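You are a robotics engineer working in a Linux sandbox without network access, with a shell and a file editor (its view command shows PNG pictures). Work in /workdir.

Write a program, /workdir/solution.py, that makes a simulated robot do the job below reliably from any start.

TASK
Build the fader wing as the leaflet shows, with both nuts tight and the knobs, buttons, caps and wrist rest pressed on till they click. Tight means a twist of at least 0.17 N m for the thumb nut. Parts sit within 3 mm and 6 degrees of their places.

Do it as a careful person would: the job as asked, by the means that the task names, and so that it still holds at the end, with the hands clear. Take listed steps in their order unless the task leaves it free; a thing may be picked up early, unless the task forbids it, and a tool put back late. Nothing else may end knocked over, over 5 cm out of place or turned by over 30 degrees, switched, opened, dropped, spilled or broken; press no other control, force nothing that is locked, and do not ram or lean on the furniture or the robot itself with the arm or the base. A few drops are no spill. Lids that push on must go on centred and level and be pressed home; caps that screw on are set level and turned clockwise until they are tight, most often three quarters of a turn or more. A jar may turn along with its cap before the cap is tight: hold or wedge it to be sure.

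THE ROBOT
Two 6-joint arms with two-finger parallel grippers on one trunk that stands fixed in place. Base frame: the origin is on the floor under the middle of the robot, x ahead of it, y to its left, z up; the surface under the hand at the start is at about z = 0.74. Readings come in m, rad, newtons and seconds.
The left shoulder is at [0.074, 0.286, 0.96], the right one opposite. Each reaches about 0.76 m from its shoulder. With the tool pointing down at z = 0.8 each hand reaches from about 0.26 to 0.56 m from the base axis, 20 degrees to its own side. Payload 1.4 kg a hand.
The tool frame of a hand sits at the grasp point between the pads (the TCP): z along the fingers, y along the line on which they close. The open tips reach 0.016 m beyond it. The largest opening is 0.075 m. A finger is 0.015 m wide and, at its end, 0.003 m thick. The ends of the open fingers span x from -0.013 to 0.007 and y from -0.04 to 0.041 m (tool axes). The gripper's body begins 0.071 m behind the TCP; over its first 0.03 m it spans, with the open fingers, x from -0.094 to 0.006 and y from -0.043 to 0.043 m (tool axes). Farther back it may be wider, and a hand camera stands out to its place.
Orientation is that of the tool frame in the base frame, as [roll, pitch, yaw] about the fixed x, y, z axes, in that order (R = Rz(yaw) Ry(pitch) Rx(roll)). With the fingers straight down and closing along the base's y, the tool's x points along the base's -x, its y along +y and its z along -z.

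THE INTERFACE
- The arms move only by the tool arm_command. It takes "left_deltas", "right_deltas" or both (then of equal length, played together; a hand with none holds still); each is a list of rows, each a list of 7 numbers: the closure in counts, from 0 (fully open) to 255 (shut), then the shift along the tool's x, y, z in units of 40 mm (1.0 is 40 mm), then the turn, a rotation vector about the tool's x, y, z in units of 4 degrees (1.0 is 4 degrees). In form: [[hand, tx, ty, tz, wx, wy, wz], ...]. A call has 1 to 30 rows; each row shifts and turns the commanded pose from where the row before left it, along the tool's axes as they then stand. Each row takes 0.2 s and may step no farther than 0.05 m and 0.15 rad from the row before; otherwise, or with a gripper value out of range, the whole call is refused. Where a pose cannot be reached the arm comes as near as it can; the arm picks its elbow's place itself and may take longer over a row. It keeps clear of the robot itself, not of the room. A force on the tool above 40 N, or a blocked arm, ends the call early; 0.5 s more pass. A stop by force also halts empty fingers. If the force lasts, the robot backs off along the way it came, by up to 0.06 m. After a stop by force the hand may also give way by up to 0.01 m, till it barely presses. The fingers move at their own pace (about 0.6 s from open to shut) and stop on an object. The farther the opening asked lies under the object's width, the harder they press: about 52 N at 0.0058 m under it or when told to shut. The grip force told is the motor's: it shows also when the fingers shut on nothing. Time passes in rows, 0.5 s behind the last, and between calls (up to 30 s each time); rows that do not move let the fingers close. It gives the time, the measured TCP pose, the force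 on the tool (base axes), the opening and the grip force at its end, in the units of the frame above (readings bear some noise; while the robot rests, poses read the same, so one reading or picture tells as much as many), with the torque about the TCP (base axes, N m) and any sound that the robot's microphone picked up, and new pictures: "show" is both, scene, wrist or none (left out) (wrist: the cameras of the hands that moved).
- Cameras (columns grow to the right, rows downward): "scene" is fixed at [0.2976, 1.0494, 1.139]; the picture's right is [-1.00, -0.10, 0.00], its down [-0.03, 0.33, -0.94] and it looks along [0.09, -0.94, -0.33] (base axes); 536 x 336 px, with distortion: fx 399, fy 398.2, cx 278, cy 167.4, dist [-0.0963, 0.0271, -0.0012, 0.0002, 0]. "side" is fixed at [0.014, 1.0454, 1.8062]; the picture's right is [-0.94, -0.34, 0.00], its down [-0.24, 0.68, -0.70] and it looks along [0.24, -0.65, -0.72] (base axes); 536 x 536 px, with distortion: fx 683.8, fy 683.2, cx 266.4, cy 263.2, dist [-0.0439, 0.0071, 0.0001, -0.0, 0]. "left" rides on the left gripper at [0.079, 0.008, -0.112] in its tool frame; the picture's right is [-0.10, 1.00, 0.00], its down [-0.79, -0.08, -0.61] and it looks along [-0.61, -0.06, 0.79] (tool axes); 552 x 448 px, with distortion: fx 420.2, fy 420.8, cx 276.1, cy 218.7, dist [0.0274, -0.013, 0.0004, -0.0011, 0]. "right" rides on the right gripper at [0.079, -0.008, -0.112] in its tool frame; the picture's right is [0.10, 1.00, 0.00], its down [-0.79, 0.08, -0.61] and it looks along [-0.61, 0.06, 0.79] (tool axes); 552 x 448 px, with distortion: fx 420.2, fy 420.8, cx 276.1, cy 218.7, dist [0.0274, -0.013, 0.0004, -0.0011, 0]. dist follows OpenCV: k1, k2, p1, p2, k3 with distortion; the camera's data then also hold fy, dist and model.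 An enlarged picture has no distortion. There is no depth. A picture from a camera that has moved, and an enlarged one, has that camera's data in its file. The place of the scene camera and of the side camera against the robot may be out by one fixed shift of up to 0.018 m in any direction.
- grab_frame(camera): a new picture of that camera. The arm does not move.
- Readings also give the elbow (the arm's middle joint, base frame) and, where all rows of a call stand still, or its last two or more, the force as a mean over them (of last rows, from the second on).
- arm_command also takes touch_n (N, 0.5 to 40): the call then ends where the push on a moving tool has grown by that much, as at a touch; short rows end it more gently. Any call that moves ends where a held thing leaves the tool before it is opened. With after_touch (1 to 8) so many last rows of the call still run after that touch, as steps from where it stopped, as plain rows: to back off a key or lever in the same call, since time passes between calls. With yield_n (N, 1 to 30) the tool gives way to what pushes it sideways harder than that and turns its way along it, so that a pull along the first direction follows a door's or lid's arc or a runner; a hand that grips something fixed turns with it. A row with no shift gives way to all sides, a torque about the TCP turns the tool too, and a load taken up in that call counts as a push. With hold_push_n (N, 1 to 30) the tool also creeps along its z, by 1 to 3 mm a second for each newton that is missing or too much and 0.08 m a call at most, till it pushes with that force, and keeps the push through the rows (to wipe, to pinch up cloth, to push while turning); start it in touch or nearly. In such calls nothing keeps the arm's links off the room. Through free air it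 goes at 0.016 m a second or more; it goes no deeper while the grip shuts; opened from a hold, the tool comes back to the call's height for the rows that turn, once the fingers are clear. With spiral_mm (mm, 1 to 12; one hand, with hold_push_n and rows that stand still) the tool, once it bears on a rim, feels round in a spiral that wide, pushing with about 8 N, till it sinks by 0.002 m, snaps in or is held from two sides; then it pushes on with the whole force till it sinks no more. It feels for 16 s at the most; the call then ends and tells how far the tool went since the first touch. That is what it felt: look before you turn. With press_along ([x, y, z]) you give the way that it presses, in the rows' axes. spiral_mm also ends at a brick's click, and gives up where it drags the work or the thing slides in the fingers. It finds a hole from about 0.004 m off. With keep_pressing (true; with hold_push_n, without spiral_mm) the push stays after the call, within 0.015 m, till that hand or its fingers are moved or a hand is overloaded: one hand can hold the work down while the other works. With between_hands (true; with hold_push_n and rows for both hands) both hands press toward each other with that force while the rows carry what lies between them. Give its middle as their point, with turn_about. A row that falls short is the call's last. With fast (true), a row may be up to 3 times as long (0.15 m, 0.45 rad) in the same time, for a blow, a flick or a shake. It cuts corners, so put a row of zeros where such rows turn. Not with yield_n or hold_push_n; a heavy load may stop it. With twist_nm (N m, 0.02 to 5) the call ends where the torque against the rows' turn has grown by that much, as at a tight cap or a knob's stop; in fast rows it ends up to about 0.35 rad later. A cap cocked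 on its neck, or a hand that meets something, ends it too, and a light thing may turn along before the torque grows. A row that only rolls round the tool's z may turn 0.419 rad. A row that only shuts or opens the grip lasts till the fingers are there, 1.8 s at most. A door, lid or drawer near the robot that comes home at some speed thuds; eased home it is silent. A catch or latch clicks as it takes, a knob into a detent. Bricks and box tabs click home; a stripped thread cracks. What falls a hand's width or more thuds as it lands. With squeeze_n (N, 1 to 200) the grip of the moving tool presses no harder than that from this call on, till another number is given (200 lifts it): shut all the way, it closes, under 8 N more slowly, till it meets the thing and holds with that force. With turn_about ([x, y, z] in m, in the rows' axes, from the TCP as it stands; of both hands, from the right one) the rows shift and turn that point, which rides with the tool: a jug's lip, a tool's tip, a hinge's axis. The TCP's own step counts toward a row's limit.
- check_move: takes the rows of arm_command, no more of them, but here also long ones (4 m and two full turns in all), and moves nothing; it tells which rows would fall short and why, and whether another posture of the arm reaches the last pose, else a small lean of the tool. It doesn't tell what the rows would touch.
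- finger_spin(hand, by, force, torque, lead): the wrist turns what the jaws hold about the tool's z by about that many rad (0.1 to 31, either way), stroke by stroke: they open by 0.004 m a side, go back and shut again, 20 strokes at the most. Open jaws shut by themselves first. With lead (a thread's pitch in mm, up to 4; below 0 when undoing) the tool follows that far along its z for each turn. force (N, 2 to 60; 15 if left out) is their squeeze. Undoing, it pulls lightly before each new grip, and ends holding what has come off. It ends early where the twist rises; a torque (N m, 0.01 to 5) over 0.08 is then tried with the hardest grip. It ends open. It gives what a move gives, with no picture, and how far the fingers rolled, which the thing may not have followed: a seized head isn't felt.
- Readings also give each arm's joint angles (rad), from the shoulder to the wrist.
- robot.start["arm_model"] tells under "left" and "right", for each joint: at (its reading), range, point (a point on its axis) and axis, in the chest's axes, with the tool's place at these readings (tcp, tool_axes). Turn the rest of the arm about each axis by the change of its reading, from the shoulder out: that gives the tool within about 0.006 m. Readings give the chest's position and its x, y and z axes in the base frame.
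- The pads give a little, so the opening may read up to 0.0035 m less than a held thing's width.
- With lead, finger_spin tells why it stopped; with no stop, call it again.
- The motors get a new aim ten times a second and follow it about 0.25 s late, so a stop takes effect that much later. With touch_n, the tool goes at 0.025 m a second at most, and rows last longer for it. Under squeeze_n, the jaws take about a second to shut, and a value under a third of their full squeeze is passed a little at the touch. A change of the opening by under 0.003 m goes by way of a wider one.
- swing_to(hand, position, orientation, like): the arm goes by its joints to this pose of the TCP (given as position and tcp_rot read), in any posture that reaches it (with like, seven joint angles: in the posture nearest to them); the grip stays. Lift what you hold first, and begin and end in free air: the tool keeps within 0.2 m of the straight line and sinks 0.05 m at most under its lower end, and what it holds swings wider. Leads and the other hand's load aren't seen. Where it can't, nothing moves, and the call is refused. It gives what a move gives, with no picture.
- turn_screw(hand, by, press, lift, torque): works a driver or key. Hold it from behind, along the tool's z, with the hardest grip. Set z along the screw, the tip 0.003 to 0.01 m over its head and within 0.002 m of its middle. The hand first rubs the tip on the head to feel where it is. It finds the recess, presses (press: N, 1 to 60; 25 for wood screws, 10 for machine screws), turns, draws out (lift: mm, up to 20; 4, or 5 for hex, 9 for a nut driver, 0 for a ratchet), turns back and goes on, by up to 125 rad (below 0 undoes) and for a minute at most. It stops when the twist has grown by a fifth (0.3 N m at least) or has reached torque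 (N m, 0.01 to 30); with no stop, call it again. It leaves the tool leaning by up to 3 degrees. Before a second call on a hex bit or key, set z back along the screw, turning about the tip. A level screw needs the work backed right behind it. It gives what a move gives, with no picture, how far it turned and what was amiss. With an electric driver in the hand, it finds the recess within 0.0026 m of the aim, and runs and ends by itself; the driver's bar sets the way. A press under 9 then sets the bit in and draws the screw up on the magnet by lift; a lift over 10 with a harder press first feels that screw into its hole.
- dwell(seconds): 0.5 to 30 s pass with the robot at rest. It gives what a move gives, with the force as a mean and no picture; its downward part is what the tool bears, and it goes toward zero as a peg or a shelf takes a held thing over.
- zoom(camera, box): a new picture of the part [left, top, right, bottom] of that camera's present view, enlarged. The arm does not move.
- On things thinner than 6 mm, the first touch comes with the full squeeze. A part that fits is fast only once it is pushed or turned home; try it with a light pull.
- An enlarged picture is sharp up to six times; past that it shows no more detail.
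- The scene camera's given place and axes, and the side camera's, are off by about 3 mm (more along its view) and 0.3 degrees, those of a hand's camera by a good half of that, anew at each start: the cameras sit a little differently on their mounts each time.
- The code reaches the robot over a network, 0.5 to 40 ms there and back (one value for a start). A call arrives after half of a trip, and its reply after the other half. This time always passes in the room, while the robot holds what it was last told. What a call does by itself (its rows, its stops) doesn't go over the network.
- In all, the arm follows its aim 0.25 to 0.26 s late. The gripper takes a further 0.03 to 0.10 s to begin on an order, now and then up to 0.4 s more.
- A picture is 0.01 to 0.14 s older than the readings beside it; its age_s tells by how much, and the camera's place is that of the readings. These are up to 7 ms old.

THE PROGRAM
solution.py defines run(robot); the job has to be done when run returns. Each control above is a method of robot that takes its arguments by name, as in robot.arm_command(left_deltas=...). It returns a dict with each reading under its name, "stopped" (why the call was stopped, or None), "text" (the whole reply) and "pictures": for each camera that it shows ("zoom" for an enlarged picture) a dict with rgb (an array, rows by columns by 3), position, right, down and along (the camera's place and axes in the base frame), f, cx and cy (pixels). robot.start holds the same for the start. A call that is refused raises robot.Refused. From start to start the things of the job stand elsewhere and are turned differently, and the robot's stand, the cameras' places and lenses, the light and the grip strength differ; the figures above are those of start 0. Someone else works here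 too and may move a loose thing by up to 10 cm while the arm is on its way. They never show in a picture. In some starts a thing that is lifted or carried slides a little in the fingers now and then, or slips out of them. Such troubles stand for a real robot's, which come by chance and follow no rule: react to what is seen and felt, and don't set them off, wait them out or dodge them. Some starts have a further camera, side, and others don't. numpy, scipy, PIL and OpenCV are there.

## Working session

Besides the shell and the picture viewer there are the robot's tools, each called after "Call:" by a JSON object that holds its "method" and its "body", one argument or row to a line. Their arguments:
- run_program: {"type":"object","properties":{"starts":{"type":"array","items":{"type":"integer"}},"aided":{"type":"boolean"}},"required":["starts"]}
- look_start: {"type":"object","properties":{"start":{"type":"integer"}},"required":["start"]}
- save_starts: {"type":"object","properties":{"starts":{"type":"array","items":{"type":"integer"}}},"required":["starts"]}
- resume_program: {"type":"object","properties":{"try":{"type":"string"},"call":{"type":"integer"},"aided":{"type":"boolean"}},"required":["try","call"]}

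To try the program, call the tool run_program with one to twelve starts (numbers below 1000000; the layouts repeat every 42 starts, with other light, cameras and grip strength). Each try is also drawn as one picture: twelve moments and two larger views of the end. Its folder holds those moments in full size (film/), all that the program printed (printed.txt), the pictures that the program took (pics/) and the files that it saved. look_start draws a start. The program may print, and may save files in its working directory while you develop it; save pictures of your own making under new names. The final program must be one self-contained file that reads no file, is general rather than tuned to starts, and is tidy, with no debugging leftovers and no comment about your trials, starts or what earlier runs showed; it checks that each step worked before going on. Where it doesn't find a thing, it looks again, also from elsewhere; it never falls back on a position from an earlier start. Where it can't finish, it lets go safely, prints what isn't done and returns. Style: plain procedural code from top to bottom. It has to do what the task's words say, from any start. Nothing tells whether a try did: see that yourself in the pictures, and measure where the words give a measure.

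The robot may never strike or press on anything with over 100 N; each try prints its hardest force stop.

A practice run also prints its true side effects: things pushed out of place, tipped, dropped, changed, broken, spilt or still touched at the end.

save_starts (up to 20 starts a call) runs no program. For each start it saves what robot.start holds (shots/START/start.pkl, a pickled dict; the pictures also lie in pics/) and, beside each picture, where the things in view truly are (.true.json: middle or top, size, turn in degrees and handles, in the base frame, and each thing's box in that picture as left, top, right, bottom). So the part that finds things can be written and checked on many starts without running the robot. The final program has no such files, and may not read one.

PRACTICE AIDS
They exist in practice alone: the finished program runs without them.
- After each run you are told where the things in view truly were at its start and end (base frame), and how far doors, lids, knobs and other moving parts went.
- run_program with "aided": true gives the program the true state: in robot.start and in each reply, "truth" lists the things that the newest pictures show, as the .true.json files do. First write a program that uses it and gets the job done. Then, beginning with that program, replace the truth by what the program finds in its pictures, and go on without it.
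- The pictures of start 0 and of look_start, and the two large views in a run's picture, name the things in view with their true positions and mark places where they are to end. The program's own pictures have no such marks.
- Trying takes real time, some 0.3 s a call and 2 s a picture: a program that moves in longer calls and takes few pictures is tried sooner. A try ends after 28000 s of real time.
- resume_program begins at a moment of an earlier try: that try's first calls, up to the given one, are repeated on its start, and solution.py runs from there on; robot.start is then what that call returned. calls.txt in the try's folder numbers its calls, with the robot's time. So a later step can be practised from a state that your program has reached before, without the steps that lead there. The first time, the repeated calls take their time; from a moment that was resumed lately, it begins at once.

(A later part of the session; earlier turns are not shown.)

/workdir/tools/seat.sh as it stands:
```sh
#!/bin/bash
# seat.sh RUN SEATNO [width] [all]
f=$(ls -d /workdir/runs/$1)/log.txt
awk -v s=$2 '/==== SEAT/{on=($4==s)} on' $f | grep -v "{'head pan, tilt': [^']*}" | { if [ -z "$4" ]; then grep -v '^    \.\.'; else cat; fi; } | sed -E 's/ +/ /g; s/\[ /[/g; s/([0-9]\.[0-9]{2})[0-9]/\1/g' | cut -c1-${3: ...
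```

View /workdir/view/a.png

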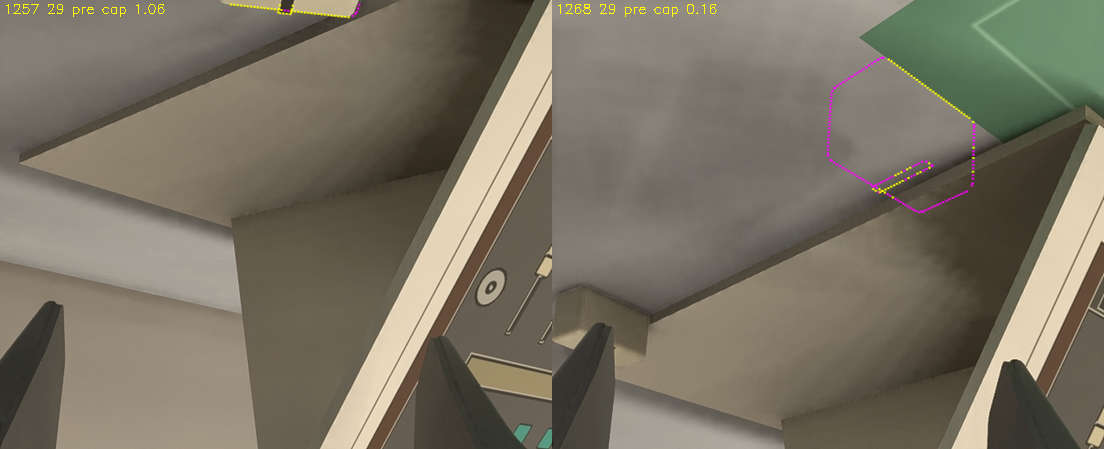

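```bash
cd /workdir && sed -n 60,362p src/f_find.py; grep -A22 CRASH runs/028_start20/log.txt | grep "File\|Error" | cut -c1-150
```

```text
    return np.where(heights > BOARD + 0.105, TABLE, heights)


def clearance(heights, points):
    return (points[:, 2] - map_at(heights, points)).min()


def map_ground(world, shift=0 * X):
    world["bench"] = shifted(world["fitted_bench"], shift)
    world["ground"] = cv2.erode(height_map(world), np.ones((7, 7)))


def on_chassis(world, point):
    return (np.abs(carry(inv(world["chassis"]), point)[:2]) < [0.125, 0.119]).all()


def parts_of(world, kind):
    return [part for part in world["parts"] if part["kind"] == kind]


def strike_off(world, part):
    world["parts"] = [other for other in world["parts"] if other is not part]


def still_needed(world, kind):
    return sum(name == kind for name, _ in SEATS[len(world["fitted"]):])


def doubtful(part):
    return part["score"] <= KINDS[part["kind"]]["sure"]


def sought(world, kind):
    """Whether a part of this kind is missing from the list, or is on it with doubts."""
    return sum(not doubtful(part) for part in parts_of(world, kind)) < still_needed(world, kind)


def sight_leaflet(world, view):
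    """Maps the leaflet's stand from a view of its corner."""
    guesses = [shifted(turned(world["leaflet"], Z * yaw, carry(world["leaflet"], 0.21 * Y)), shift)
               for yaw in np.linspace(-0.3, 0.3, 31) for shift in block([0], (-0.04, 0, 0.04), [0])]
    guesses = [flat_on_board(pose(guess[:3, :3], on_level(view, project(view, guess[:3, 3]), BOARD) + shift))
               for guess in slide(view, LEAFLET, guesses, 0.025)[:15] for shift in post(0, 0, 3, [0]) * MM]
    seen, score = max((track(view, LEAFLET, guess, 0.004, (0.01, 0.01, 0.002, 0.002, 0.002, 0.1)) for guess in guesses),
                      key=lambda fit: fit[1])
    note("leaflet", float(score), np.r_[difference(world["leaflet"], seen)] * 1000, carry(inv(world["fitted_bench"]) @ seen, 0.209 * Y) * 1000)
    if score > 0.8:
        world["leaflet"] = flat_on_board(seen)


# ---------------------------------------------------------------- finding the parts

def stand(world, view, shape, frame):
    """Slides a shape along the line of sight until it rests on what lies beneath it."""
    for _ in range(2):
        sight = middle_of(shape, frame) - view["camera"][:3, 3]
        frame = shifted(frame, -sight / min(sight[2], -0.02) * clearance(world["ground"], surface_points(shape, frame)))
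    return frame


def mark_evidence(view, shape, frame):
    samples, ways = outline(view, shape, frame, among=shape["drawn"])
    if len(samples) < 6 or abs(unit(view["camera"][:3, 3] - middle_of(shape, frame)) @ frame[:3, 2]) < 0.3:
        return 0.0
    reach = max(2, 0.5 * MM * view["f"] / norm(frame[:3, 3] - view["camera"][:3, 3]))
    return np.mean(find_edges(view, carry(frame, samples), ways @ frame[:3, :3].T, reach)[2] > 0.4) - 0.4


def refit(world, view, kind, guess, reach):
    """Fits a part that rests on the bench, lying flat unless it clearly leans. Gives its pose and a score."""
    shape = KINDS[kind]["shape"]
    free = track(view, shape, guess, reach, (0.01, 0.01, 0.003, 0.3, 0.3, 0.3))[0]
    free, score = track(view, shape, stand(world, view, shape, free), reach / 3, (0.005, 0.005, 0.001, 0.2, 0.2, 0.2))
    if KINDS[kind]["turns"] > 4:
        free = free @ pose(turn(Z * (heading(free[2]) - np.pi / 2)))
    axis = np.abs(free[2, :3]).argmax()
    lean = np.cross(free[:3, axis] * np.sign(free[2, axis]), Z)
    beneath = map_at(world["ground"], carry(free, shape["corners"])[:, None] + post(0, 0, 7, [0]) * MM)
    on_both_rims = kind == "nut" and 0.35 < free[2, 2] < 0.55
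    fits = [(free, score - (0 if on_both_rims else 0.06 if np.ptp(beneath) > 0.003 else 0.2))]
    if norm(lean) < 0.3:
        flat = stand(world, view, shape, turned(free, unit(lean) * np.arcsin(norm(lean)), middle_of(shape, free)))
        fits.append(track(view, shape, flat, reach / 3, (0.005, 0.005, 0.001, 0.002, 0.002, 0.2)))
    frame, score = max(fits, key=lambda fit: fit[1])
    mask = silhouette(view, shape["solids"], frame)
    if kind in BOXES:
        flipped = turned(frame, frame[:3, 0] * np.pi, middle_of(shape, frame))
        if mark_evidence(view, shape, flipped) > mark_evidence(view, shape, frame) + 0.1:
            frame = flipped
        marked = max(mark_evidence(view, shape, frame), 0)
        score += 0.25 * marked * (kind == "cap") - 0.3 * max(0.8 - weakest_side(view, shape, frame), 0)
        score -= 3 * max(printed_share(view, mask, frame) - 0.03 - 0.2 * marked, 0) * (kind != "wrist rest")
    elif kind == "nut" and abs(frame[2, 2]) < 0.3:
        score -= 0.4 * max(0.3 - weakest_side(view, shape, frame), 0)
    return frame, (score + 0.05 * (frame[2, 2] > 0.99)) * coloured_as(view, kind, mask)


def refit_lengthwise(world, view, kind, guess):
    """Fits a long part, which looks much the same when it is shifted along itself. Gives its pose and a score."""
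    fits = [(*refit(world, view, kind, guess @ pose(position=Y * shift * MM), 0.003), abs(shift)) for shift in KINDS[kind]["alike"]]
    return max(fits, key=lambda fit: fit[1] - 0.0003 * fit[2])[:2]


def weakest_side(view, shape, frame):
    """The least share of a box's outline that is found along any one of its sides."""
    samples, ways = outline(view, shape, frame, 1000, ~shape["drawn"])
    if len(samples) < 12:
        return 0.0
    found = find_edges(view, carry(frame, samples), ways @ frame[:3, :3].T, 2)[2] > 0
    sides = np.c_[samples < shape["corners"].min(0) + 2 * MM, samples > shape["corners"].max(0) - 2 * MM].T
    return min([1, *(found[side].mean() for side in sides if side.sum() > 7)])


def printed_share(view, mask, frame):
    """The share of the masked pixels that lie in thin dark strokes, as on a label."""
    size = int(2.5 * MM * view["f"] / norm(frame[:3, 3] - view["camera"][:3, 3])) + 2
    level = cv2.GaussianBlur(view["rgb"][..., 2], (0, 0), 1)
    strokes = cv2.morphologyEx(level, cv2.MORPH_BLACKHAT, np.ones((size, size))) > 0.15 * level + 15
    return np.sum(strokes & cv2.erode(np.uint8(mask), np.ones((size, size)))) / (mask.sum() + 1)


def hue_share(view, mask, hue):
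    """The share of the masked pixels that have this hue."""
    if "hsv" not in view:
        view["hsv"] = cv2.cvtColor(view["rgb"].astype(np.float32), cv2.COLOR_RGB2HSV)
    hues, strength, _ = view["hsv"][mask & ~view["covered"]].T
    return np.sum((np.abs((hues - hue + 180) % 360 - 180) < 24) & (strength > (0.45 if hue < 90 else 0.25))) / (len(hues) + 1)


def coloured_as(view, kind, mask):
    if KINDS[kind]["hue"] is not None:
        return hue_share(view, mask, KINDS[kind]["hue"]) > (-1 if kind == "fader" else 0.4)
    if kind == "wrist rest":
        return mask.any() and np.median(view["rgb"][mask]) < 0.6 * np.percentile(view["rgb"], 85)
    if kind == "cap" and np.sum(view["rgb"][mask] @ [1, 0, -1]) < 0:
        return False
    return max(hue_share(view, mask, hue) for hue in (2, 46, 127, 171, 222)) < 0.6


def landmark(kind):
    """The point by which a part is found: its middle, or a fader's motor."""
    return np.array([45.6, 0, 12]) * MM if kind == "fader" else middle_of(KINDS[kind]["shape"])


def recognise(world, view, kind, point, yaws=None, reach=0.009):
    """Tries the ways in which a part may lie with its landmark at a point. Gives a pose and a score."""
    shape, turns, span = (KINDS[kind][key] for key in ("shape", "turns", "span"))
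    fits = []
    for lie in KINDS[kind]["lies"]:
        every = np.radians(np.arange(0, 360 / (turns if sum(lie) % 180 == 0 else 1), 4 if span > 0.1 else 15))
        rotations = [turn(Z * yaw) @ turn(np.radians([*lie, 0])) for yaw in (every if yaws is None else yaws)]
        guesses = [stand(world, view, shape, pose(rotation, point - rotation @ landmark(kind))) for rotation in rotations]
        fits += [refit(world, view, kind, facing_out(world, kind, guess), 0.0015 + span / 80)
                 for guess in slide(view, shape, guesses, 0.04 if span > 0.2 else reach)[:7 if kind == "nut" else 4]]
    return max(fits, key=lambda fit: fit[1])


def facing_out(world, kind, frame):
    """A box on its side is taken to point away from the board, as one that toppled off it does, till it shows otherwise."""
    place = carry(inv(world["bench"]), frame[:3, 3]) * [1, 1, 0]
    outward = world["bench"][:3, :3] @ (place - np.clip(place, [-0.13, -0.37, 0], [0.13, 0.37, 0]))
    if kind in BOXES and frame[2, 2] < 0.3 and frame[:3, 2] @ outward < 0:
        return turned(frame, frame[:3, 0] * np.pi, middle_of(KINDS[kind]["shape"], frame))
    return frame


def from_above(world, view):
    """A view redrawn as seen from above: the picture, its points and which of them show open bench."""
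    steps = np.arange(-250, 251) * MM
    points = on_level(view, view["centre"] - [0, 60], BOARD + 0.004) + np.stack(np.meshgrid(steps, steps, 0), -1)[:, :, 0]
    pixels = project(view, points).astype(np.float32)
    shown = cv2.remap(np.uint8(~view["covered"]), pixels, None, cv2.INTER_NEAREST)
    shown &= (map_at(world["ground"], points) < BOARD + 0.038) & (points[..., 0] > world["bench"][0, 3] - 0.215)
    return cv2.remap(view["rgb"], pixels, None, cv2.INTER_LINEAR), points, cv2.erode(shown, np.ones((5, 5)))


def closed_outlines(world, view, least):
    """The points that have edges all around them, as a small part has, the clearest first."""
    picture, points, shown = from_above(world, view)
    maps, total = edge_maps(picture), 0
    for k in range(16):
        ends = np.rint(16 + np.outer([5, 15], turn(Z * k * np.pi / 8)[:2, 0])).astype(int)
        total += np.log(np.clip(cv2.dilate(maps[k % 8] * shown, cv2.line(np.zeros((33, 33), np.uint8), *ends, 1)), 0.02, 0.4))
    score = cv2.GaussianBlur(np.exp(total / 16), (0, 0), 2) * shown
    peaks = (score == cv2.dilate(score, np.ones((15, 15)))) & (score > least)
    return points[peaks][np.argsort(-score[peaks])]


def bars(world, view):
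    """The middle and the heading of each long dark bar."""
    picture, points, shown = from_above(world, view)
    level = np.log(cv2.medianBlur(picture.max(2), 5) + np.float32(25))
    darker = cv2.morphologyEx(np.where(shown, level, level[shown > 0].max(initial=0)), cv2.MORPH_BLACKHAT, np.ones((45, 45)))
    found = []
    for least in (0.25, 0.5):
        mask = cv2.morphologyEx(np.uint8(darker > least) & shown, cv2.MORPH_OPEN, np.ones((11, 11)))
        for contour in cv2.findContours(mask, cv2.RETR_EXTERNAL, cv2.CHAIN_APPROX_SIMPLE)[0]:
            (column, row), sides, angle = cv2.minAreaRect(contour)
            if 90 < max(sides) < 240 and min(sides) < 48:
                found.append((points[int(row), int(column)], (angle + 90 * (sides[0] > sides[1])) * DEGREE))
    return found


def explained(world, view, thorough):
    """The pixels that show known things. A thorough search also looks on the chassis."""
    things = [(solids, frame) for solids, frame in fixed_things(world)
              if not thorough or np.ptp(solids[0][:, 0]) < 200]
    things += [thing for thing, part in zip(loose_things(world), world["parts"]) if not doubtful(part)]
    mask = sum((silhouette(view, *thing) for thing in things), np.zeros(view["covered"].shape, np.uint8))
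    return cv2.dilate(mask, np.ones((7, 7))) > 0


def disc(view, point, radius):
    return silhouette(view, [lathe([(radius, 0)], sides=12)], pose(position=point))


def enter_part(world, view, kind, frame, score):
    """Lists a part that fits well and is in full view. Gives the places that deserve another look."""
    shape = KINDS[kind]["shape"]
    frame = stand(world, view, shape, frame)
    middle = middle_of(shape, frame)
    shown = in_view(view, carry(frame, np.vstack([shape["solids"][0], *shape["marks"]]) * MM)).mean()
    note("  fit", kind, float(score), float(shown), middle * 1000, "tilt", int(np.degrees(np.arccos(np.clip(frame[2, 2], -1, 1)))), level=1 if score > 0.6 else 2)
    score -= 0.03 * sum(norm(miss - middle) < 0.011 for miss in world["misses"])
    twins = [part for part in world["parts"] if norm(middle_of(KINDS[part["kind"]]["shape"], part["pose"]) - middle) < 0.011]
    least = max([KINDS[kind]["sure"] if on_chassis(world, middle) else 0.58, *(twin["score"] for twin in twins)])
    if score < least or middle[0] < world["bench"][0, 3] - 0.21 or not all(doubtful(twin) for twin in twins):
        return []
    if shown < (0.5 if norm(project(view, middle) - view["centre"] + [0, 70]) < 50 else 0.85):
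        return [middle] * bool(score > KINDS[kind]["sure"] - 0.1)
    for twin in twins:
        strike_off(world, twin)
    world["parts"].append({"kind": kind, "pose": frame, "score": score})
    keep("part", name=kind, pose=frame, view=view["n"], score=score)  #dev
    if len(parts_of(world, kind)) > still_needed(world, kind):
        strike_off(world, min(parts_of(world, kind), key=lambda part: part["score"]))
    return [middle] * bool(0 <= KINDS[kind]["sure"] - score < 0.08)


def examine(world, arm, view, kinds, thorough):
    """Lists the missing parts of these kinds that a view shows. Gives the places that deserve another look."""
    def wanted(kind):
        return kind in kinds and sought(world, kind)

    def new(point):
        return not explained(world, view, thorough)[disc(view, point, 2)].any()

    doubts = []
    if wanted("plate"):
        beside = {**view, "covered": view["covered"] | explained(world, view, thorough)}
        found = search_view(beside, PLATE, np.arange(-180, 180, 5) if thorough else np.arange(-15, 16, 5))[0]
        doubts += enter_part(world, view, "plate", *refit_lengthwise(world, view, "plate", found))
    for point, yaw in bars(world, view):
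        if wanted("wrist rest") and new(point):
            found = recognise(world, view, "wrist rest", point, yaw + np.radians([-2, 0, 2, 178, 180, 182]))[0]
            doubts += enter_part(world, view, "wrist rest", *refit_lengthwise(world, view, "wrist rest", found))
    points = closed_outlines(world, view, 0.12 if thorough else 0.18)
    for point in points:
        if wanted("fader") and hue_share(view, disc(view, point, 11), KINDS["fader"]["hue"]) > 0.02 and new(point):
            found, score = recognise(world, view, "fader", point)
            if score > 0.55:
                close = look(arm, middle_of(FADER, found), 0.14)
                doubts += enter_part(world, close, "fader", *recognise(world, close, "fader", point))
    for point in points:
        middle = disc(view, point, 6)
        likely = [kind for kind in KINDS if wanted(kind) and KINDS[kind]["span"] < 0.1 and coloured_as(view, kind, middle)]
        if likely and new(point) and not view["covered"][middle].any():
            close = look(arm, point, 0.05)
            fits = [(kind, *recognise(world, close, kind, point)) for kind in likely]
            doubts += enter_part(world, close, *max(fits, key=lambda fit: fit[2]))
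    return doubts


def survey(world, kinds, start, thorough):
    """Looks over the bench, outward from a starting point, until no part of these kinds is missing."""
    unseen = carry(world["bench"], block(range(-190, 280, 10), range(-600, 480, 10), [0]) * MM)
    unseen = unseen[map_at(world["ground"], unseen) < BOARD + (0.038 if thorough else 0.001)]
    doubts, visited = [], [Z]
    while (len(unseen) or doubts) and any(sought(world, kind) for kind in kinds):
        if doubts:
            point = doubts.pop()
            if norm(visited - point, axis=1).min() < 0.02:
                continue
        else:
            point = unseen[norm(unseen - start, axis=1).argmin()]
            around = unseen[norm(unseen - point, axis=1) < (0.11 if thorough else 0.17)]
            point = around[norm(around - around.mean(0), axis=1).argmin()]
        visited.append(point)
        unseen = unseen[norm(unseen - point, axis=1) > 0.035]
        arm = take_arm(world, "left" if point[1] > 0 else "right")
        tool = overlook(arm, point, [0.26, 0.3, 0.22, 0.35] if thorough else [0.33, 0.29, 0.37, 0.25])
        if tool is not None:
            arm["closure"] = 0
            travel(arm, tool, BOARD + 0.13)
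            view = look(arm)
            note("survey", arm["side"], point * 1000, len(unseen))
            doubts += examine(world, arm, view, kinds, thorough)
            seen = np.all([in_view(view, unseen + corner) for corner in post(0, 0, 13, [8]) * MM], axis=0)
            unseen = unseen[~seen | (unit(view["camera"][:3, 3] - unseen)[:, 2] < 0.7)]


  File "solution.py", line 1988, in run
  File "solution.py", line 1877, in fit_next_part
  File "solution.py", line 1193, in survey
  File "solution.py", line 1152, in examine
  File "solution.py", line 1118, in enter_part
  File "solution.py", line 528, in in_view
IndexError: index -9223372036854775808 is out of bounds for axis 0 with size 449
```

```bash
cd /workdir && python3 dev/show.py 2 1 028_20:1532,1550,1560,1564; sed -n 60,80p dev/off.py | cut -c1-250
```

```text
            p=e['p'];h=e['cam'];C=camera_pose(p);T=C@inv(inv(read_pose(L['start'],h))@camera_pose(L['start']['pictures'][h]))
            v=dict(rgb=p['rgb'],f=p['f'],centre=np.array([p['cx'],p['cy']]),camera=C,tool=T,tag=e['tag'],n=e['n'],truth=L['start']['truth'])
            v['covered']=silhouette(v,finger_solids(e['r'][h+'_gripper_width']/MM-.5),T); out.append(v)
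    return out
def worldof(r): return [e for e in records(r) if e['kind']=='world'][0]
R15=['015_start%d'%k for k in(0,2,4,5,6,11,16,18)]

def state(run,seat):
    w=[e for e in records('/workdir/runs/'+run) if e['kind']=='state'][seat]['world']; w.setdefault('fitted_bench',[e for e in records('/workdir/runs/'+run) if e['kind']=='state'][0]['world']['bench']); w.setdefault('leaflet',w['fitted_bench']@pose(p
```

View /workdir/view/a.png

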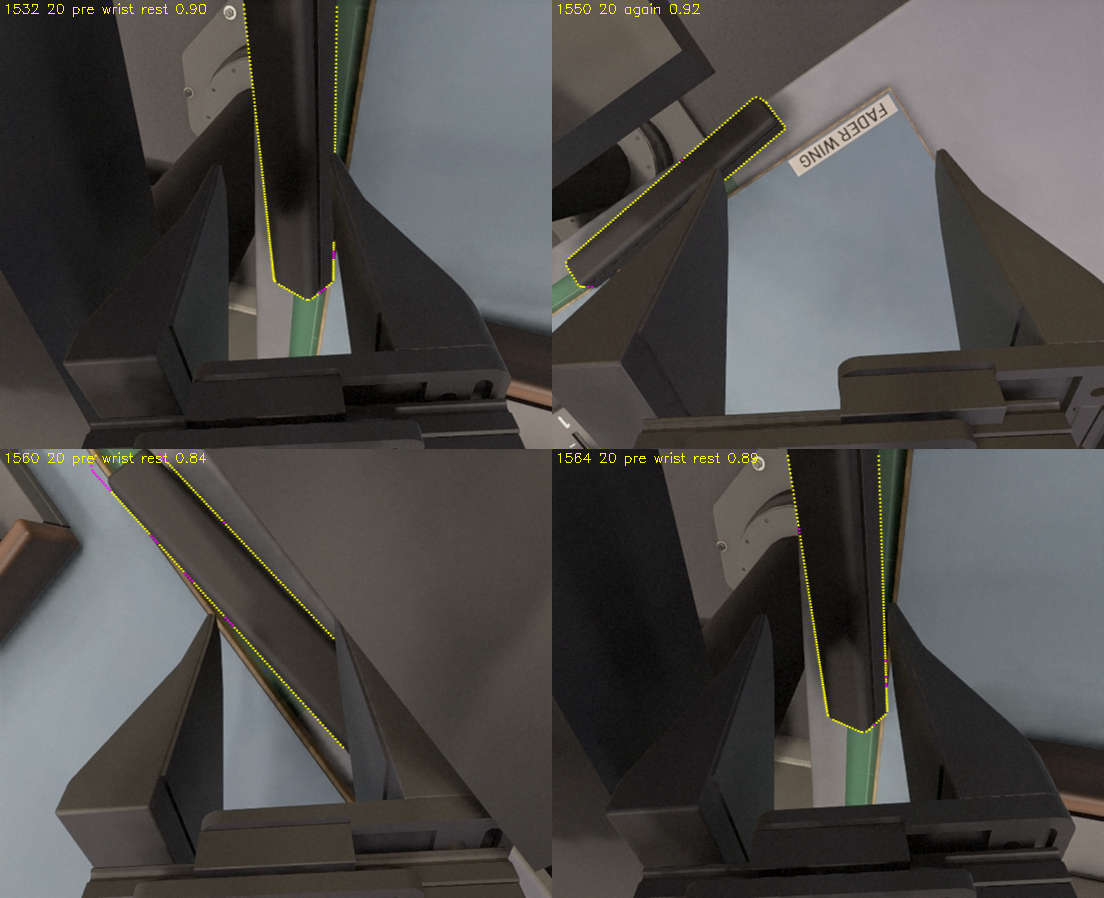

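```bash
cd /workdir && for s in 21 22 23 24 25 26 27 28 29 59 93; do echo "-- $s"; tools/seat.sh 028_start$s 19 110 | grep -i "pressed\|inspect\|dipped\|MOVE\|felt\|lined\|cannot" | cut -d' ' -f2- | tr '\n' ';' | sed 's/ -\?[0-9.]* -\?[0-9.]* -\?[0-9.]* *\]/]/g' | cut -c1-900; echo; done
```

```text
-- 21
MOVE wrist rest left seat_goals 0.37 [217.2 583.8 749.1] z [0. -0. -1.];dipped 0 [-1.1 1.3 4.8];felt [0.2 0.3 4.3] ;dipped 1 [-1.5 1.3 4.];inspect 0.96 [0.4 -0. 0.2];pressed 6 [-0.7 -3.4 0.1] snap;inspect 0.98 [0.6 -0. -0.2];

-- 22
MOVE wrist rest left seat_goals 0.39 [221.7 497.6 749.1] z [0. -0. -1.];dipped 0 [1. -0.8 8.1];felt [3.6 -2.2 6.6] ;dipped 1 [0.9 0.2 8.2];felt [4. -1.6 7.] ;dipped 2 [1.2 1.4 8.3];felt [3. -0.3 7.5] ;dipped 3 [0.4 -0.5 8.4];felt [0.6 -1.5 8.] ;dipped 4 [0.8 -0.2 9.1];felt [1.3 -1. 8.6] ;MOVE wrist rest left seat_goals 0.40 [366.3 490.4 749.1] z [-0. 0. -1.];dipped 0 [-1.1 0.5 4.7];inspect 1.00 [0.2 -0. -0.5];pressed 6 [-0.9 -1.1 -0.9] snap;inspect 0.97 [0.2 -0. -1.4];

-- 23
MOVE wrist rest left seat_goals 0.40 [316.5 446.3 749.1] z [-0. -0. -1.];dipped 0 [-1.1 0.1 4.8];felt [-0.8 0.7 4.1] ;dipped 1 [-0.7 0.4 4.3];inspect 0.99 [0.3 -0. 0.7];pressed 6 [-0.9 -0.2 0.2] ;pressed 13 [-1.9 -0.7 -1.6] snap;inspect 0.99 [0.4 -0. -0.5];

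-- 24
MOVE wrist rest left seat_goals 2.12 [277.7 232.3 748.9] z [0.4 0.1 -0.9];dipped 0 [-0.9 0.7 5.1];inspect 0.99 [0.2 0. 1.3];pressed 6 [-0.6 -2.5 0.5] snap;inspect 1.00 [0.1 -0. -0.8];

-- 25
MOVE wrist rest left seat_goals 0.42 [271.5 582.5 749.1] z [0. -0. -1.];dipped 0 [2.6 -1.7 10.4];felt [2.2 -2.6 10.6] ;dipped 1 [-1.3 1.1 4.1];felt [-0. -1.5 2.1] ;inspect 0.99 [0.3 -0. 0.2];pressed 6 [0.3 -1.3 0.7] ;pressed 13 [-0.5 -2. -1.1] snap;inspect 0.97 [0.3 -0. -0.7];

-- 26
MOVE wrist rest left seat_goals 0.41 [324.5 545.1 749.1] z [-0. -0. -1.];dipped 0 [-1.9 -0.5 4.3];inspect 0.98 [0.3 -0. 0.8];pressed 6 [-1.3 -2.7 0.5] ;pressed 13 [-1.3 -2.6 -1.4] snap;inspect 0.98 [0.3 -0. -0.6];

-- 27
MOVE wrist rest left seat_goals 0.40 [318.7 499.4 749.1] z [-0. 0. -1.];dipped 0 [-0.8 1.4 4.8];inspect 0.98 [0.4 -0. 0.2];pressed 6 [-0.7 -1.5 -1.] snap;inspect 0.98 [0.3 -0. -0.8];

-- 28
MOVE wrist rest left seat_goals 0.41 [289.8 524.4 749.1] z [-0. -0. -1.];dipped 0 [-2.1 1. 3.5];inspect 0.98 [0.3 -0. 0.6];pressed 6 [-0.6 -0.7 0.7] ;pressed 13 [-1.1 -2.3 -1.5] snap;inspect 0.98 [0.3 -0. -0.8];

-- 29
MOVE wrist rest left seat_goals 0.38 [272. 406.5 749.1] z [0. 0. -1.];dipped 0 [-0.4 1.1 5.];felt [0.2 0.3 4.2] ;dipped 1 [-0.5 1.1 4.8];felt [-1.4 0.3 4.3] ;dipped 2 [-0.5 0.4 5.2];inspect 0.98 [0.2 -0. 0.6];pressed 6 [-1.7 0.2 -0.2] snap;inspect 0.97 [0.2 0. -0.6];

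-- 59
MOVE wrist rest left seat_goals 1.10 [205.3] z [0.2];dipped 0 [-2.4 0.8 3.6];inspect 0.98 [0.1 -0. 0.4];pressed 6 [1.2 -4. 1.4] ;pressed 13 [1.3 -4.7 -0.5] snap;inspect 0.98 [0.2 -0. -0.6];

-- 93
MOVE wrist rest left seat_goals 0.40 [313.4 495.4 749.1] z [-0. 0. -1.];dipped 0 [-1.4 -0. 4.6];inspect 0.97 [0.3 -0. 0.7];pressed 6 [-0.4 -1.1 0.] ;pressed 13 [-1.4 -2.8 -1.7] snap;inspect 0.97 [0.3 -0.1 -0.9];
```

```bash
cd /workdir && tools/seat.sh 028_start27 6 130 | grep -v "stroke\|twist\|chassis\|sag" | head -70; echo; tools/seat.sh 028_start59 8 130 | grep -v "chassis\|sag\|wiggled" | head -50
```

```text
[652] ==== SEAT 6 nut t 1222.40 cpu 96.23 wall 1508.85 MB 185
[652] MOVE nut right board_goals 1.24 [633.2 -106.2 740.1] z [0.6 0.2 -0.8]
[657] locate nut 0.05 [-16.6 -1.9 -0. 0. 0. -2953.3] tilt 0 3
[658] locate nut 0.49 [-70.2 -9.7 18.5 1170. 68.6 2811.6] tilt 45 2
[661] survey right [599.3 -99. 749. ] 4081
[662] fit nut 0.87 1.00 [666.7 -153.9 748.7] tilt 0
[662] MOVE nut right board_goals 2.49 [666.7 -153.9 740.1] z [0.7 -0.2 -0.6]
[665] locate nut 0.79 [-3.2 -0.3 -0.4 -0. 0. -1640. ] tilt 0 3
[670] grip 1.17 opening 40.10 width 20.40 22.00
[672] held 0.49 [-4.6 0. 5.4 1.7 -12.4 -2.3] width 20.40
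[672] aside 0.89 [319. 50.6 749.1] tilt 0
[676] held 0.58 [-4.8 0.6 5.7 2.8 -10.4 -4.2] width 20.40
[679] MOVE nut left seat_goals 0.00 [319. 50.6 749.1] z [0. 0. -1.]
[685] locate nut 0.92 [-5. -10.5 0. -0. -0.1 2465.2] tilt 0 1
[689] grip 0.82 opening 40.10 width 20.40 22.00
[694] held 0.75 [0. 0. 0.1 2.1 8.9 -1.4] width 20.40
[694] stem 0.32 [-0. 0.1 -0. ]
[704] dipped 0 [-1. 0. 6. -9.5 27.7 8.6]
[705] wiggled [-0.7 -0.3 6.2 -2.9 19.6 3.8] 
[706] wiggled [-0.6 0.2 6.2 -2.5 18.2 1.5] 
[707] wiggled [-1. -0.6 6.1 -2. 14.6 -9.9] 
[707] felt [-1. -0.6 6.1 -2. 14.6 -9.9] 
[711] held 0.79 [-0.1 0. 0.1 -1.5 -1.6 0.4] width 20.40
[711] stem 0.36 [0.1 0.1 -0. ]
[720] dipped 1 [-1. 1.2 5.7 3.2 21.6 -1.3]
[721] wiggled [-0.4 1. 5.8 2. 12.8 3.6] 
[723] wiggled [-0.2 1.6 5.7 -1.5 9.2 1.6] 
[724] wiggled [-1.2 -0.6 5.8 1.1 8.9 -6.8] 
[725] wiggled [-0.3 1.3 5.7 0.2 9.5 -8.4] 
[932] inspect 0.17 [0.1 -0.1 -0.3 2.6 5.1 0.3]
[938] survey left [420.9 140.7 749. ] 4677
[953] survey left [500.9 130.8 749. ] 4368
[964] survey left [321. 90.6 749. ] 4197
[965] fit nut 0.75 1.00 [376.1 117.4 795.6] tilt 90
[965] MOVE nut left board_goals 1.41 [383.4 113. 795.6] z [0.6 -0.4 -0.7]
[969] locate nut 0.86 [0.2 1.6 -0.5 -0. -0. 11.6] tilt 90 1
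[974] grip 1.15 opening 40.10 width 20.20 22.00
[976] held 0.67 [-0.4 0.1 0.8 0.3 5.1 -0.3] width 20.20
[976] aside 0.82 [320.5 49. 750.4] tilt 11
[980] held 0.75 [0.2 0.1 -0.1 -3.1 11.5 -7.4] width 20.20
[984] MOVE nut left seat_goals 0.00 [320.5 49. 749.1] z [-0. -0. -1.]
[987] locate nut 0.90 [-1.4 -1.5 -0.1 0. -0. 3017.8] tilt 0 1
[991] grip 0.84 opening 40.10 width 20.20 22.00
[996] held 0.79 [0.1 0.1 -0.1 0.8 6.7 1.2] width 20.20
[996] stem 0.33 [-0. 0.2 -0. ]
[1012] dipped 0 [-0.1 0.6 5.4 -1.4 24. 4.7]
[1013] wiggled [-0.1 0.3 5.6 2.2 15.8 3.9] 
[1015] wiggled [-0.6 0.5 5.6 -0.2 4.9 3.3] 
[1016] wiggled [-0.3 0.9 5.6 -1.2 5.5 -4.2] 
[1017] wiggled [-0.2 1. 5.5 -2.3 6. -5. ] 
[1109] inspect 0.82 [0.1 -0.1 -0.6 0.4 3.1 -0.4]
[1109] off [0.1 0.1 0.6] True

[855] ==== SEAT 8 button t 1636.30 cpu 151.84 wall 1954.11 MB 179
[855] MOVE button left seat_goals 0.44 [524.2 202.3 749.1] z [0.1 0.1 -1. ]
[858] locate button 0.84 [0.6 -1.8 -0.3 48.8 -133.4 -12.1] tilt 8 1
[862] grip 1.22 opening 34.00 width 15.20 16.00
[867] held 0.94 [-0.1 0. 0.5 -4.4 -13.6 9.8] width 15.20
[867] stem 0.92 [0.4 -0. 0. ]
[874] dipped 0 [0.3 -0.6 4.2 2.5 12.5 -5.2]
[876] pressed 6 [0.5 -0.6 -0.8 0.3 4.6 -3.8] 
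[877] pressed 13 [0.4 -1.4 -2.3 2. 4.7 -7. ] 
[878] pressed 18 [0.8 -1.1 -3.4 1.9 4.7 -5.6] 
[882] held 0.97 [-0.1 -0. 0.1 -2.1 -6.6 2.5] width 15.20
[882] stem 0.93 [0.3 -0.1 0. ]
[895] dipped 1 [-0.2 -0.1 4.8 0. 14.2 -0.6]
[897] pressed 6 [1.2 1.2 -0.7 -0.9 5.3 0. ] 
[898] pressed 13 [1.3 1.4 -2.5 -1.1 5.4 1.4] 
[899] pressed 18 [1.5 1.2 -3.7 -1.2 5.4 0.1] 
[903] held 0.99 [-0.1 -0. 0.1 0.3 -6.2 -0.5] width 15.20
[903] stem 0.90 [0.3 -0.1 0. ]
[914] dipped 2 [-0.3 0.1 4.4 -7. 13.3 2.4]
[916] pressed 6 [1. 1.2 -0.9 -1. 4.6 -1.8] 
[917] pressed 13 [0.8 0.4 -2.6 1. 4.7 -2.9] 
[918] pressed 18 [1. 1.6 -3.9 0.9 2.8 -1.8] 
[922] held 0.99 [-0. -0. 0. 0.3 -3.4 -0.6] width 15.20
[922] stem 0.91 [0.3 -0.1 0. ]
[935] dipped 3 [-0.9 -0.5 4.5 -6.8 13.8 -1.3]
[937] pressed 6 [0.1 0.7 -0.2 -3.9 6. -2.7] 
[938] pressed 13 [0.1 0.9 -1.8 -2. 6.1 -2.9] 
[939] pressed 18 [0.1 0.1 -3.4 -3. 6.1 -5.8] 
[943] held 0.99 [0. -0. -0. 0.7 -2.3 -1. ] width 15.20
[943] stem 0.91 [0.3 -0.1 0. ]
[948] dipped 4 [0.6 0.3 5.3 -0.7 11.5 1.5]
[950] pressed 6 [1.3 -0.7 -0.1 -6.6 2.6 -3.8] 
[951] pressed 13 [1.4 0.3 -2.2 -4.6 1.7 -0.8] 
[952] pressed 18 [1.5 0.6 -3.6 -4.6 1.7 -0.5] 
[955] held 0.99 [-0. -0. -0. 0.9 -1.8 -1. ] width 15.20
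[955] aside 0.00 [269.9 8.5 749. ] tilt 0
[958] held 0.99 [-0. 0. 0. 0. -3.5 0.7] width 15.20
[967] MOVE button left seat_goals 0.00 [269.9 8.5 749.1] z [0. -0. -1.]
[970] locate button 1.05 [-1.1 0.7 -0.2 -0. 0. 5.6] tilt 0 1
[976] grip 0.94 opening 34.00 width 15.50 16.00
[981] held 0.87 [-0.2 -0.1 -0.4 0.3 5.3 0.3] width 15.50
[981] stem 0.90 [0.4 -0.1 0. ]
[988] dipped 0 [-0.7 -0.3 3.8 -9.1 30.2 3.9]
[990] pressed 6 [1.1 0.7 -1.8 -1.9 8.5 2.2] 
[991] !! arm_command {'heard': 'snap'}
[991] pressed 13 [1.1 1.1 -3.8 -4.1 8.4 4.9] snap
[995] inspect 0.98 [0.1 -0.1 -0.3 1.6 -2.7 3.6]
[995] off [0. 0. 0.] True
```

```bash
cd /workdir && tools/seat.sh 028_start27 6 130 | grep "stroke\|twist\|!!" | head -60 | cut -c1-110; python3 dev/show.py 2 1 028_27:711,932
```

```text
[726] stroke [4.4 1.5 8. 9. -17.7 12.3] 20.40
[733] twist 0.09 -1.69 0.09 5.10 
[735] stroke [2.3 -0.8 -0.1 -6. -7.3 13.2] 5.40
[741] twist 0.09 -1.69 0.08 5.10 
[743] stroke [3.6 1.8 0.7 -5. -6. 11.9] 5.40
[750] twist 0.09 -1.69 0.11 5.30 
[752] stroke [2.5 -0. 0.9 -5. -9.3 6.9] 5.40
[758] twist 0.10 -1.69 0.03 5.10 
[760] stroke [3.1 0.3 1.2 -6.7 -13.1 7.5] 5.40
[766] twist 0.12 -1.69 0.04 5.10 
[768] stroke [2.9 0.4 0.5 -3.7 -4.4 6.8] 5.40
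[774] twist 0.12 -1.69 0.11 5.10 
[776] stroke [2.2 0.1 0.9 0.1 -4.7 7.4] 5.40
[783] twist 0.12 -1.69 0.11 5.10 
[785] stroke [2.6 0.3 -0.1 -5.2 -6.4 6.6] 5.40
[792] twist 0.08 -1.69 0.05 5.10 
[794] stroke [2.8 0.1 0.3 -8.5 -10.5 11.6] 5.40
[800] twist 0.10 -1.69 0.05 5.10 
[802] stroke [2.8 0.7 0.9 -3.7 -4.4 14. ] 5.40
[808] twist 0.10 -1.69 0.10 5.10 
[810] stroke [3.6 1.5 0.7 -9.1 -11.2 17.6] 5.40
[817] twist 0.11 -1.69 0.04 5.10 
[819] stroke [3.2 0.8 0.4 -2.1 -5.7 8. ] 5.40
[826] twist 0.07 -1.69 0.12 5.30 
[828] stroke [3.1 1.1 0.5 -6.7 -8.1 8. ] 5.40
[834] twist 0.09 -1.69 0.10 5.10 
[836] stroke [2.5 -0.3 0.7 -7.4 -9. 7. ] 5.40
[843] twist 0.11 -1.69 0.10 5.10 
[845] stroke [2.7 0.2 0.7 -6.5 -7.9 7.6] 5.40
[851] twist 0.10 -1.69 0.07 5.10 
[853] stroke [2.3 -0.3 0.2 -5.1 -6.2 6.7] 5.40
[859] twist 0.09 -1.69 0.07 5.10 
[861] stroke [2.4 0.4 1. -5. -6. 9.6] 5.40
[867] twist 0.08 -1.69 0.08 5.10 
[869] stroke [2.8 0.6 0.6 -6.1 -10.7 11.8] 5.40
[875] twist 0.08 -1.69 0.06 5.30 
[877] stroke [3.1 1.2 0.8 -5.8 -5.3 11.1] 5.40
[884] twist 0.13 -1.69 0.09 5.30 
[886] stroke [3.1 1.4 -0.3 -6.3 -1. 13.8] 5.30
[893] twist 0.09 -1.69 0.05 5.10 
[895] stroke [2.7 0.7 0.4 -3.7 -4.4 11.9] 5.40
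[901] twist 0.10 -1.69 0.09 5.30 
[903] stroke [3.1 0.9 0.8 -4.3 -8.3 8.3] 5.40
[909] twist 0.12 -1.69 0.08 5.10 
[911] stroke [2.5 -0.1 1.4 -4.1 -9.7 10.6] 5.40
[917] twist 0.07 -1.69 0.07 5.10 
[919] stroke [3. 0.9 1.1 -2.2 -4.2 7.2] 5.40
[926] twist 0.10 -1.69 0.07 5.10 
[928] stroke [3. 1. 0.3 -6.8 -8.3 12.8] 5.40
[1018] stroke [2.4 -0.5 -1.9 -9.9 -7. 15.3] 20.20
[1024] twist 0.13 -1.69 0.04 20.40 
[1026] stroke [1.3 -1.7 0. -15.3 -1.1 13. ] 20.70
[1032] twist 0.13 -1.70 0.09 20.20 
[1034] stroke [1.5 -2.1 0.5 -14.1 -9.2 11. ] 20.70
[1041] twist 0.16 -1.70 0.07 20.20 
[1043] stroke [1.1 -2.7 -0.1 -16.9 -7.1 11.9] 20.70
[1049] twist 0.17 -1.70 0.07 20.20 
[1051] stroke [2. -0.9 -0.1 -17.4 -9.5 12.8] 20.70
[1057] twist 0.15 -1.69 0.01 20.20 
[1059] stroke [2. -1.2 0.3 -14.2 -9.2 11.9] 20.70
```

View /workdir/view/a.png

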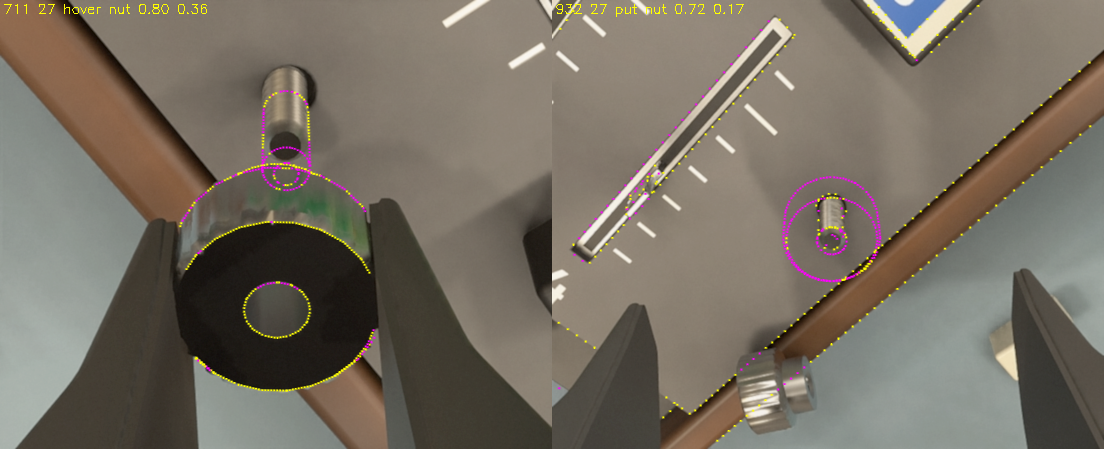

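```bash
cd /workdir && cat > tools/nuts.py <<'E'
import sys,glob,re
for f in sorted(sum((glob.glob('runs/%s*/log.txt'%a) for a in sys.argv[1:]),[])):
    out='';on=False;first=True
    for l in open(f):
        if l.startswith('    ..'): continue
        if '==== SEAT' in l:
            on=' nut ' in l
            if on: out+='\n   '; 
            continue
        if not on: continue
        v=re.findall(r'-?\d+\.?\d*',l.split(']',1)[1]) if ']' in l else []
        if ' dipped' in l: out+=' D(%s,%s,%s)'%tuple(v[1:4]); first=True; n=0
        elif 'wiggled' in l: out+=' w%s'%v[2]
        elif 'stem' in l: out+=' st%s'%v[0][:4]
        elif 'stroke' in l:
            n+=1
            if first: out+=' S(%s,%s,%s)'%tuple(v[:3]); first=False
        elif 'inspect' in l: out+=' n%d i%s'%(n,v[0][:4])
    print(f.split('/')[1],out)
E
python3 tools/nuts.py 028 027 | cut -c1-230; sed -n 262,292p src/h_work.py
```

```text
027_start103 
    st0.47 D(-0.8,-0.6,6.4) w2.3 w-1. S(-0.1,0.5,-0.4) n11 i0.83
    st0.26 D(-1.6,0.2,5.9) w1.2 w-3.1 S(-0.3,0.5,1.6) n11 i0.88
027_start47 
    st0.68 D(-0.4,-0.6,5.8) w3.3 w-2.5 S(0.6,-1.3,-1.3) n11 i0.80
    st0.25 D(0.2,0.3,6.6) w6.5 w1.2 w-3.2 S(0.7,0.1,0.1) n11 i0.83
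027_start58 
    st0.27 D(-0.8,-0.8,7.6) w7.8 w7.7 w3.3 w-2.4 S(1.5,0.8,-1.3) n11 i0.86
    st0.37 D(-0.4,-0.7,6.7) w1.2 w-2. S(0.6,-1.2,-0.2) n12 i0.90
027_start59 
027_start86 
    st0.32 D(-0.6,-0.4,6.6) w1.7 w-1.3 S(-1.2,-0.1,0.4) n11 i0.87
    st0.20 D(-0.6,-0.1,6.7) w0.9 w-3.1 S(0.6,-0.1,-0.8) n11 i0.86
027_start88 
    st0.36 D(0.3,0.8,6.1) w1.3 w-2. S(0.6,0.4,3.5) n11 i0.85
    st0.22 D(0.1,-0.1,6.) w-1.9 w-2.2 S(1.5,0.8,-0.6) n11 i0.83
027_start90 
    st0.22 D(-0.6,0.5,6.5) w2.2 w-0.6 S(0.4,2.6,-0.5) n11 i0.71
    st0.24 D(-0.9,-0.7,6.3) w0.5 w-1.8 S(-0.9,-0.6,1.7) n11 i0.84
027_start92 
    st0.50 D(-0.4,0.4,6.7) w3.5 w-1.7 S(-1.,-0.2,1.2) n11 i0.84
    st0.31 D(0.3,0.4,6.2) w-0.2 w-2.6 S(-0.3,-0.3,1.) n11 i0.88
027_start93 
    st0.35 D(-1.1,0.1,6.9) w2.7 w-0.8 S(0.1,-0.2,-0.4) n11 i0.79
    st0.22 D(-0.6,1.4,6.4) w6.5 w6.6 w6.6 st0.29 D(-0.3,0.,6.1) w0.9 w-2.5 S(0.,-0.5,0.6) n11 i0.82
027_start95 
    st0.34 D(-0.7,-1.1,7.8) w7.9 w3.3 w-2.3 S(1.,-0.4,0.2) n11 i0.83
    st0.36 D(0.4,0.7,6.1) w-1.1 w-2.3 S(0.6,-1.1,-0.5) n11 i0.83
027_start96 
    st0.38 D(-0.2,-0.4,6.7) w1.2 w-1.8 S(-0.3,0.1,1.1) n11 i0.78
    st0.20 D(-0.1,0.7,5.6) w0.2 w-2.4 S(-1.,-0.2,0.6) n11 i0.88
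027_start98 
    st0.29 D(-0.6,0.1,6.7) w2.7 w-1.9 S(0.5,1.7,1.1) n11 i0.86
    st0.24 D(0.6,0.9,5.5) w-1.5 w-1.7 S(0.1,-0.6,0.8) n11 i0.82
028_start20 
    st0.31 D(0.6,1.,6.8) w1.1 w-1.8 S(1.5,2.,-0.3) n13 i0.85
    st0.60 D(-0.,1.1,6.7) w2.1 w-2. S(0.6,-0.1,-0.2) n11 i0.89
028_start21 
    st0.32 D(-0.8,1.,6.1) w1.8 w-0.9 S(-0.1,-0.1,-0.2) n11 i0.87
    st0.28 D(-1.4,0.,5.6) w2.7 w-0.6 S(0.6,-0.4,-0.6) n11 i0.84
028_start22 
    st0.38 D(-0.8,0.9,6.8) w6.7 w6.8 w6.8 st0.27 D(-0.2,-0.4,6.6) w3.6 w-3.2 S(0.8,2.2,-0.4) n11 i0.80
    st0.20 D(0.3,1.3,6.) w0.5 w-2.8 S(-0.2,-0.2,0.4) n11 i0.86
028_start23 
    st0.62 D(-0.7,0.1,6.9) w3.1 w-2.1 S(0.9,-0.1,0.3) n12 i0.85
    st0.31 D(0.3,0.3,5.8) w0.2 w-2.4 S(1.2,-0.6,-1.2) n11 i0.86
028_start24 
    st0.28 D(-0.5,-0.3,6.6) w1. w-2.3 S(0.3,0.7,0.4) n11 i0.80
    st0.17 D(-0.1,0.4,3.9) w-1.6 w-1.8 S(-1.8,-1.3,0.7) n11 i0.87
028_start25 
    st0.35 D(-0.7,-0.7,5.7) w2.4 w-0.5 S(-0.1,-0.7,-0.2) n11 i0.85
    st0.29 D(-0.6,-0.3,5.7) w0.8 w-3.4 S(0.6,-0.5,-1.3) n11 i0.87
028_start26 
    st0.35 D(-1.3,0.5,5.8) w0.9 w-2.8 S(-0.9,1.3,-0.5) n11 i0.81
    st0.29 D(-0.7,-0.4,6.) w-0. w-2.9 S(0.5,-0.6,-0.7) n12 i0.86
028_start27 
    st0.31 D(-0.6,0.7,6.3) w1.8 w-2.1 S(0.4,-0.,0.3) n11 i0.83
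    st0.32 D(-1.,0.,6.) w6.2 w6.2 w6.1 st0.36 D(-1.,1.2,5.7) w5.8 w5.7 w5.8 w5.7 S(4.4,1.5,8.) n25 i0.17 st0.33 D(-0.1,0.6,5.4) w5.6 w5.6 w5.6 w5.5 S(2.4,-0.5,-1.9) n11 i0.82
028_start28 
    st0.28 D(-0.2,-1.5,6.7) w1.4 w-2.4 S(0.5,1.,-0.6) n11 i0.78
    st0.27 D(-0.6,0.1,5.9) w0.4 w-2.7 S(1.1,1.5,-0.5) n11 i0.88
028_start29 
    st0.21 D(0.5,-0.3,6.3) w2.1 w-1.2 S(0.8,0.1,0.3) n11 i0.82
    st0.24 D(-0.9,0.4,5.7) w1.5 w-1.6 S(1.,0.8,-0.) n11 i0.85
028_start59 
    st0.43 D(-0.8,1.4,6.3) w2.9 w0.4 S(-0.8,-0.1,-0.2) n11 i0.82
    st0.31 D(-1.,0.9,5.8) w1.1 w-1.6 S(-0.5,-0.,-0.3) n11 i0.84
028_start93 
    st0.29 D(-0.3,-0.6,6.3) w2.2 w-1.9 S(0.,0.6,-0.2) n11 i0.83
    st0.22 D(-0.1,0.1,6.5) w-0. w-2.6 S(0.7,1.,0.5) n11 i0.85


def find_chassis_again(world):
    """Looks for the chassis from high above, in case it has been moved."""
    arm = take_arm(world, "left")
    travel(arm, overlook(arm, world["chassis"][:3, 3], [0.4, 0.33, 0.26]), 0.92)
    yaws = heading(world["chassis"][:3, 0]) / DEGREE + np.arange(-30, 31, 5)
    found, score = search_view(look(arm), world["assembly"], yaws)
    note("chassis again", float(score), np.r_[difference(world["chassis"], found)] * 1000)
    if score > 0.55 and norm(np.r_[difference(world["chassis"], found)] * [1, 1, 0, 0, 0, 0.1]) > 0.003:
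        world["chassis"] = flat_on_board(found)
        map_ground(world)


def sight_stem(world, view, hold, seat):
    """The seat of a small part, corrected by where a view shows the stem that it goes onto."""
    stem, frame = STEMS.get(hold["kind"].split()[-1]), world["chassis"] @ pose(position=seat[:3, 3])
    if stem is None:
        return seat
    view["covered"] |= silhouette(view, KINDS[hold["kind"]]["shape"]["solids"], shifted(view["tool"] @ hold["pose"], -Z * MM))
    seen, score = track(view, stem, frame, 0.0012, (0.0005, 0.0005, 1e-5, 1e-4, 1e-4, 1e-4))
    note("  stem", float(score), (seen[:3, 3] - frame[:3, 3]) * 1000)
    keep("fit", name="stem " + hold["kind"].split()[-1], pose=seen, view=view["n"], score=score)  #dev
    return pose(seat[:3, :3], carry(inv(world["chassis"]), seen[:3, 3])) if score > 0.6 else seat


def entry_height(kind):
    """How far the hand goes down with a part after it has met what guides it."""
    return (KINDS[kind]["mouth"] - KINDS[kind].get("short", 0)) * MM
```

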